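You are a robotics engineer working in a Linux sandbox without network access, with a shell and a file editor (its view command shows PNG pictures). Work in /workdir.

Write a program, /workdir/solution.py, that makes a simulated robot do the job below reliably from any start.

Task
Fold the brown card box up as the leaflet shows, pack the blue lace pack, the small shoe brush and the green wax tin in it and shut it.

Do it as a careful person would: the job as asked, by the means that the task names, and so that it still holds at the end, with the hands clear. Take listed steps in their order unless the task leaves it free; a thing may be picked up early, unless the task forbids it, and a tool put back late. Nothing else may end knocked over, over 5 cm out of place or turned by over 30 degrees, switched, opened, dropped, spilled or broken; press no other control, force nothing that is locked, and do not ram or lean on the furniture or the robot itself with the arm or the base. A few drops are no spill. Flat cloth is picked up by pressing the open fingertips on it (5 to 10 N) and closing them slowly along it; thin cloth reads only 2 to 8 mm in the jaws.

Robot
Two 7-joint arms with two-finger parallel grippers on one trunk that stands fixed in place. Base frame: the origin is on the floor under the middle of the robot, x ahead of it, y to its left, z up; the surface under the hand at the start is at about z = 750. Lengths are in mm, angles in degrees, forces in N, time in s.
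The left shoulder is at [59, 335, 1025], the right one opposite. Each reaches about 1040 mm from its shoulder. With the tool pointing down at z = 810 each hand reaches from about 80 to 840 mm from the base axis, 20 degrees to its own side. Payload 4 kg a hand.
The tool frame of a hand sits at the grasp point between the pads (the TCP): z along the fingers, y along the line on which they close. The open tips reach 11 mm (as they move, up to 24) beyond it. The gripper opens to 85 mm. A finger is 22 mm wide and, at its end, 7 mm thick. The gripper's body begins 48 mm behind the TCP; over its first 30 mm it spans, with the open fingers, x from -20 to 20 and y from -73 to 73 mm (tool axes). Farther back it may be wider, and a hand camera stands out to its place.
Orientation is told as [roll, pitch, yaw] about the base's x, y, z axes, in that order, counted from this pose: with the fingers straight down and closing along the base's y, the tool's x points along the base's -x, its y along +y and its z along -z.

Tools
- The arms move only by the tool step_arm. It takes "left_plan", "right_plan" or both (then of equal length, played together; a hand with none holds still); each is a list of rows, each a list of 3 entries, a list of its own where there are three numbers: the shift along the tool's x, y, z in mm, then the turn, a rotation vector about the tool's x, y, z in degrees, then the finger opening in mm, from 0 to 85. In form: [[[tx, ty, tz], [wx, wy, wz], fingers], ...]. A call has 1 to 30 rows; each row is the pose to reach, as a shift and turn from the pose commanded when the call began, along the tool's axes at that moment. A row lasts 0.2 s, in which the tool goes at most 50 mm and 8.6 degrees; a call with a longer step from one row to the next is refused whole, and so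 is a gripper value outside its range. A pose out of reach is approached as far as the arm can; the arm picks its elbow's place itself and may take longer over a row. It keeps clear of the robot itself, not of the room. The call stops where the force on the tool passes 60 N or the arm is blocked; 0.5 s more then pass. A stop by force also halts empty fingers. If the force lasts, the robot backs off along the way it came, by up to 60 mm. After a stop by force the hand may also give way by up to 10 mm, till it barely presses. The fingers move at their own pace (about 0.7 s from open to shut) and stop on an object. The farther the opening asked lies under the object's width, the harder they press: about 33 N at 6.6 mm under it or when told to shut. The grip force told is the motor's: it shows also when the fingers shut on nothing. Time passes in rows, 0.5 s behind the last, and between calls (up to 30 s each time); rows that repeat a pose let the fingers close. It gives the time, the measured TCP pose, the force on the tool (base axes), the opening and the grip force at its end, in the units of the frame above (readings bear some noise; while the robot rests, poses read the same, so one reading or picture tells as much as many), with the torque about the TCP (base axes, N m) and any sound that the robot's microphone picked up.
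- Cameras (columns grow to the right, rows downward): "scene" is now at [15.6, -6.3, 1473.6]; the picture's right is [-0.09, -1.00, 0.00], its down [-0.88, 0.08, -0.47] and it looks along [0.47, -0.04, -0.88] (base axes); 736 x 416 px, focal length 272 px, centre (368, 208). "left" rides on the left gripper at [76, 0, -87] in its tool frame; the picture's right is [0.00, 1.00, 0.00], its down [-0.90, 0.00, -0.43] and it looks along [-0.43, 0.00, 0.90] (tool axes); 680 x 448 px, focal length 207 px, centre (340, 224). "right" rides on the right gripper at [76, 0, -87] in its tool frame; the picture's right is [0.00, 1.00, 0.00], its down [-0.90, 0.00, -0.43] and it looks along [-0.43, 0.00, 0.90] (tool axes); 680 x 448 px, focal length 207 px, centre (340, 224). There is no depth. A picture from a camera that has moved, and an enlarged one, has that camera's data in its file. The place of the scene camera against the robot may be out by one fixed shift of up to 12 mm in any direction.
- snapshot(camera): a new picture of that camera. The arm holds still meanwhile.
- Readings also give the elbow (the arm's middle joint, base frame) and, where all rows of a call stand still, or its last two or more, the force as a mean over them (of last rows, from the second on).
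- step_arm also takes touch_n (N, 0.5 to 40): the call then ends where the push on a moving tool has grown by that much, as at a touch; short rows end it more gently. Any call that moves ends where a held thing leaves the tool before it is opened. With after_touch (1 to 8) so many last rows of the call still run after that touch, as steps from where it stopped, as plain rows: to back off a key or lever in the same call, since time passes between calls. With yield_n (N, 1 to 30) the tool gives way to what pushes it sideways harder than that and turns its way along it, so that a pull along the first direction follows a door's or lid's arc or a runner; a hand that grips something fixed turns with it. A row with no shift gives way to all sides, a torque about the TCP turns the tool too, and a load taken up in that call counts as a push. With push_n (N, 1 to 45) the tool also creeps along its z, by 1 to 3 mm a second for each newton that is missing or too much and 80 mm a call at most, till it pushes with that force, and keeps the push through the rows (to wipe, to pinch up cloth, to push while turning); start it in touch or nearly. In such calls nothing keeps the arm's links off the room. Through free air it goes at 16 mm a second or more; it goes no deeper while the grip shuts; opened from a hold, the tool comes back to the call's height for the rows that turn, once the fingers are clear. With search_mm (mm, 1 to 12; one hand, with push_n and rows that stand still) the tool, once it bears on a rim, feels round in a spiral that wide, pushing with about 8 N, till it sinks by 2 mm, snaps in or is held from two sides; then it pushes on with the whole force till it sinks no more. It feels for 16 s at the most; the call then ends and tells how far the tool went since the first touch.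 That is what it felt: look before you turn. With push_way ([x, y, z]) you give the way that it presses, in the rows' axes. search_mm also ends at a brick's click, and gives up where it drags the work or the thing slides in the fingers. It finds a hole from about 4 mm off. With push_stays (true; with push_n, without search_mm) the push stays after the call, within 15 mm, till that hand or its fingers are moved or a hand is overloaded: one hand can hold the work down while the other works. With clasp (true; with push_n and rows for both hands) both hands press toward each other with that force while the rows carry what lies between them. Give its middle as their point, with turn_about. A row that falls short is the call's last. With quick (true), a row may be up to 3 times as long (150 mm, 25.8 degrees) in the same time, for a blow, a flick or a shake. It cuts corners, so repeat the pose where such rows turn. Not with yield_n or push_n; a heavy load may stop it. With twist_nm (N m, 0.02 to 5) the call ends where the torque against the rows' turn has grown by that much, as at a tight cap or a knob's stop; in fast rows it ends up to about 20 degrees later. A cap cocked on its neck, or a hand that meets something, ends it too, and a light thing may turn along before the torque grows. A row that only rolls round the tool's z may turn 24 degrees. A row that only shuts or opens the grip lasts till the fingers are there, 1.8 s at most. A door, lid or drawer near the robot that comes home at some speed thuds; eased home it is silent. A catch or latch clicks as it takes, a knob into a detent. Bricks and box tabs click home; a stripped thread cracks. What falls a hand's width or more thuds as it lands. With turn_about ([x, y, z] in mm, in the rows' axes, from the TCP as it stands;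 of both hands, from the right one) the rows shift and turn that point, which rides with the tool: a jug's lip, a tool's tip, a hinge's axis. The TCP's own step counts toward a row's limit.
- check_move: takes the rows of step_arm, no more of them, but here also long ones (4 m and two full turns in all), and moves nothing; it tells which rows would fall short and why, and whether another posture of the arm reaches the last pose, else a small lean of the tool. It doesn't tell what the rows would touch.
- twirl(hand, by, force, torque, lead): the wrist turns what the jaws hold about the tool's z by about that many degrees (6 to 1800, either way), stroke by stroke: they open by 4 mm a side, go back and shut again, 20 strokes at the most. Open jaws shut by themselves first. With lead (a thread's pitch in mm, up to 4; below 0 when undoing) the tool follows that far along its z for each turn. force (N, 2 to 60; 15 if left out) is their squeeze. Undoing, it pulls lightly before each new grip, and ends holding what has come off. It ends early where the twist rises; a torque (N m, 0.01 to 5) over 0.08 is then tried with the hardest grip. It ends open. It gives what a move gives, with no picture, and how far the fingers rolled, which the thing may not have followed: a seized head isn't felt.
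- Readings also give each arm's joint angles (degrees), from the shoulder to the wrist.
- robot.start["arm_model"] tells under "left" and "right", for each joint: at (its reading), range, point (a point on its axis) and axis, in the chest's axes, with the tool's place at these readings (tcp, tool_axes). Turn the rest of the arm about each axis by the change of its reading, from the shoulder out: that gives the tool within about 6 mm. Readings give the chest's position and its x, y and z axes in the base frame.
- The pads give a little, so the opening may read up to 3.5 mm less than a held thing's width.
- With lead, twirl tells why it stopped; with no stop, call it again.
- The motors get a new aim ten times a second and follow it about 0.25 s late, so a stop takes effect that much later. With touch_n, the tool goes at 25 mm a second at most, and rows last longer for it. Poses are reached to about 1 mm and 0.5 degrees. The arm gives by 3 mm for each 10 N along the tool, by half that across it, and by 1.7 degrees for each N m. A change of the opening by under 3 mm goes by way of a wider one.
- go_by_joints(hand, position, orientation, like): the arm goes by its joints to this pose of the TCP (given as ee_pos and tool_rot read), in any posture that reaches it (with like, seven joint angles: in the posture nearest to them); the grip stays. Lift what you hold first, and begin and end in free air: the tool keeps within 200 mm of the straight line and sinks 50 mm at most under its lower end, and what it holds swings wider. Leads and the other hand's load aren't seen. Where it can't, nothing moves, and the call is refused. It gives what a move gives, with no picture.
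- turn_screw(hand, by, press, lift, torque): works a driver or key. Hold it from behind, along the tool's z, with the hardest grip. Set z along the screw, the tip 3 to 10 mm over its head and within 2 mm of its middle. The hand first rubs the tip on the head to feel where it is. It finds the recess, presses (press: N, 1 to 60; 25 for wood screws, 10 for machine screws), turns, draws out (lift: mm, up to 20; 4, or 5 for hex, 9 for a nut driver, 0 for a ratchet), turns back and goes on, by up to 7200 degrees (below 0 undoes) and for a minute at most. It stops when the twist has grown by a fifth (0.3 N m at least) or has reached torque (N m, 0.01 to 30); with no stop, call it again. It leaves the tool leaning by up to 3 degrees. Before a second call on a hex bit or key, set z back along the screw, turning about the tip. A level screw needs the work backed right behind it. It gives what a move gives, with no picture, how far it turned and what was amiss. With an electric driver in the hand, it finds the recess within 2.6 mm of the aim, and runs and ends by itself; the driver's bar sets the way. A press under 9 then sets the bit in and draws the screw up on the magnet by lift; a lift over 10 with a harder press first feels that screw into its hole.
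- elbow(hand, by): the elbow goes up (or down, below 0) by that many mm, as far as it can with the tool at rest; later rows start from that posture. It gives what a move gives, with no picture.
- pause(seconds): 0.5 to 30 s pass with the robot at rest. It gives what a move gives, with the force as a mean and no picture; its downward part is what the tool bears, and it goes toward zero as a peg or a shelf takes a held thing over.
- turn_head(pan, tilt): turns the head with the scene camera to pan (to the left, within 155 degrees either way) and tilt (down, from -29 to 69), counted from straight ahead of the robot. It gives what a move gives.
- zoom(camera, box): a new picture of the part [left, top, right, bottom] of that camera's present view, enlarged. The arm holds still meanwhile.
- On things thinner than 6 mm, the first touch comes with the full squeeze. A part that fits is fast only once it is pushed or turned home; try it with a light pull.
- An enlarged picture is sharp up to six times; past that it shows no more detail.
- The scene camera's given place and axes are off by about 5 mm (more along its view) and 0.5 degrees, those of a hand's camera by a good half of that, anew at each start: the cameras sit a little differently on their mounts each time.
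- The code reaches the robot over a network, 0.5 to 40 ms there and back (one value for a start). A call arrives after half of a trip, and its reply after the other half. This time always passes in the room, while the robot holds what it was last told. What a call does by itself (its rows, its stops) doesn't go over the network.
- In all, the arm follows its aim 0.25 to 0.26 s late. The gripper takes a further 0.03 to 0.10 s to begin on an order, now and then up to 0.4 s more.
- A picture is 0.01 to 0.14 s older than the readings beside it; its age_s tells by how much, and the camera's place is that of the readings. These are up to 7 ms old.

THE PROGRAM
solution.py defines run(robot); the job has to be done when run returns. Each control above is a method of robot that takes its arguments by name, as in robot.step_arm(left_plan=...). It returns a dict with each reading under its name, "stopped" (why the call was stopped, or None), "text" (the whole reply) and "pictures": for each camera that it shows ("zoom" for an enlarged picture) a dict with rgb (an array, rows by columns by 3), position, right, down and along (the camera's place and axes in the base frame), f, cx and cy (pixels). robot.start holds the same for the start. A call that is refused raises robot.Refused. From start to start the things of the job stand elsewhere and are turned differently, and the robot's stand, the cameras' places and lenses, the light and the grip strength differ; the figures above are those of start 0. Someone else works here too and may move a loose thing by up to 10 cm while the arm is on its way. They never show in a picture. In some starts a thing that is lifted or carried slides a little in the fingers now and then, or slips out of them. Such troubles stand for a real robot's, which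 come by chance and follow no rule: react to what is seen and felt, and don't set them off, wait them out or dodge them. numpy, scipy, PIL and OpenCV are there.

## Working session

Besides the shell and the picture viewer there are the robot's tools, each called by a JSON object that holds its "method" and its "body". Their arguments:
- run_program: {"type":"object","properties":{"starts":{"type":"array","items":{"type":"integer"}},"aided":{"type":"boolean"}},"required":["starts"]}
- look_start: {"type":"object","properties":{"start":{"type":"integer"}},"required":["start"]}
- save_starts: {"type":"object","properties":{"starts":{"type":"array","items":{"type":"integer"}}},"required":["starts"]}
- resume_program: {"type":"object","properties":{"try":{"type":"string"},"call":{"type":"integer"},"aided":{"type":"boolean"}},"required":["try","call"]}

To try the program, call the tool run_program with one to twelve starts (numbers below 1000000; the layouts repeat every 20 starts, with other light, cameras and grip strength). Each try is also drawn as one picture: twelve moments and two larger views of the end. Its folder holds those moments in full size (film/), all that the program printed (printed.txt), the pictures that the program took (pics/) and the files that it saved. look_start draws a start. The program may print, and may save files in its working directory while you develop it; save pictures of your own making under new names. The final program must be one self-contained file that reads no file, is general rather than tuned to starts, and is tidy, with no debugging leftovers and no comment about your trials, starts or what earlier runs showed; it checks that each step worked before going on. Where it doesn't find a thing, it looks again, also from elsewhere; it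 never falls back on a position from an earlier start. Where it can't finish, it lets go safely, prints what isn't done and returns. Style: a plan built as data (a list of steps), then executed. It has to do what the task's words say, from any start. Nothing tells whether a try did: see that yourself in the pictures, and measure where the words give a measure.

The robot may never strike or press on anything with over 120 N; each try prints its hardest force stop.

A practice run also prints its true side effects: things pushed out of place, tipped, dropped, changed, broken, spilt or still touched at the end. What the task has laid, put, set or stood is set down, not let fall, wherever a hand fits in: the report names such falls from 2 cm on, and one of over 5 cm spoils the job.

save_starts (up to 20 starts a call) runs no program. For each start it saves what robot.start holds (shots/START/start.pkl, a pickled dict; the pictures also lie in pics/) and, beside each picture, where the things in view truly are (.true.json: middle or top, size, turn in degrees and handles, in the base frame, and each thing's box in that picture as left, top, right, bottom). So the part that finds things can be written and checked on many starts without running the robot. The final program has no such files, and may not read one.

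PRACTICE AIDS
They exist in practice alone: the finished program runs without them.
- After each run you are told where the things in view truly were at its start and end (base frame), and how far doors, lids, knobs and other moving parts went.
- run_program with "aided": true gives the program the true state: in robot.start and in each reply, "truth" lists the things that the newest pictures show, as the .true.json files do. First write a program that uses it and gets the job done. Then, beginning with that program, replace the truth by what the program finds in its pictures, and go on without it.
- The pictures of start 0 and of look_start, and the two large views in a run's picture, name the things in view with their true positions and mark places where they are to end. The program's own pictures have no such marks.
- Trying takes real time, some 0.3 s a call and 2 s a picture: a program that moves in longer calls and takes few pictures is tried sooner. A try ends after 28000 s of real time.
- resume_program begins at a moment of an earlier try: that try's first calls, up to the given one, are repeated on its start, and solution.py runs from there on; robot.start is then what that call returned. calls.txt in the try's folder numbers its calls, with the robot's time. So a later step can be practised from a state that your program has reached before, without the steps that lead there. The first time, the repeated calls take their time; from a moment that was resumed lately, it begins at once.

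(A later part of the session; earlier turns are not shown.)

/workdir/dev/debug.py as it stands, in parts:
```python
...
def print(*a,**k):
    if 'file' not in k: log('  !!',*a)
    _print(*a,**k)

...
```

View /tmp/ends_052.png

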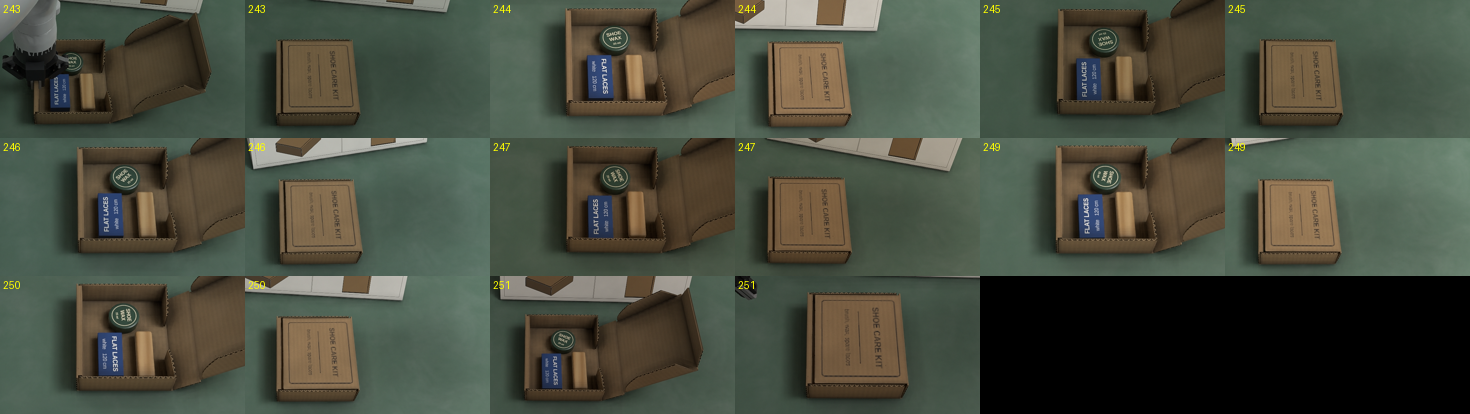

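```bash
cd /workdir/runs; python3 - <<'EOF'
for d, lo, hi in (('051_start232', 205, 232), ('052_start247', 205, 266)):
    rows = [l.split() for l in open(d + '/calls.txt')]
    t = {int(r[0]): (float(r[1]), r[3]) for r in rows if r and r[0].isdigit()}
    print(d, ' '.join('%d:%s%.1f' % (n, {'step_arm': '', 'zoom': 'Z', 'snapshot': 'S'}.get(t[n][1], t[n][1]), t[n][0] - t[n - 1][0]) for n in range(lo, hi)))
EOF
```

```text
051_start232 205:Z0.3 206:2.8 207:S0.0 208:2.0 209:1.7 210:1.7 211:3.6 212:2.2 213:1.5 214:1.3 215:1.9 216:2.3 217:Z0.0 218:Z0.2 219:1.5 220:Z0.1 221:Z0.2 222:2.4 223:S0.1 224:0.9 225:1.8 226:1.7 227:2.9 228:3.4 229:1.3 230:1.5 231:3.5
052_start247 205:Z0.0 206:2.8 207:2.4 208:Z0.1 209:Z0.3 210:3.4 211:S0.0 212:1.4 213:1.7 214:1.7 215:1.9 216:1.5 217:2.1 218:2.3 219:1.6 220:Z0.0 221:Z0.2 222:2.4 223:2.3 224:Z0.0 225:Z0.3 226:3.4 227:S0.1 228:1.2 229:1.7 230:1.7 231:4.4 232:3.3 233:1.3 234:1.5 235:2.6 236:Z0.0 237:Z0.3 238:0.8 239:Z0.0 240:Z0.2 241:3.6 242:S0.1 243:1.3 244:1.7 245:1.8 246:5.5 247:2.3 248:1.3 249:2.7 250:1.5 251:Z0.0 252:Z0.3 253:1.5 254:Z0.0 255:Z0.3 256:3.2 257:S0.0 258:1.2 259:1.7 260:1.7 261:3.7 262:3.5 263:2.1 264:1.5 265:3.5
```

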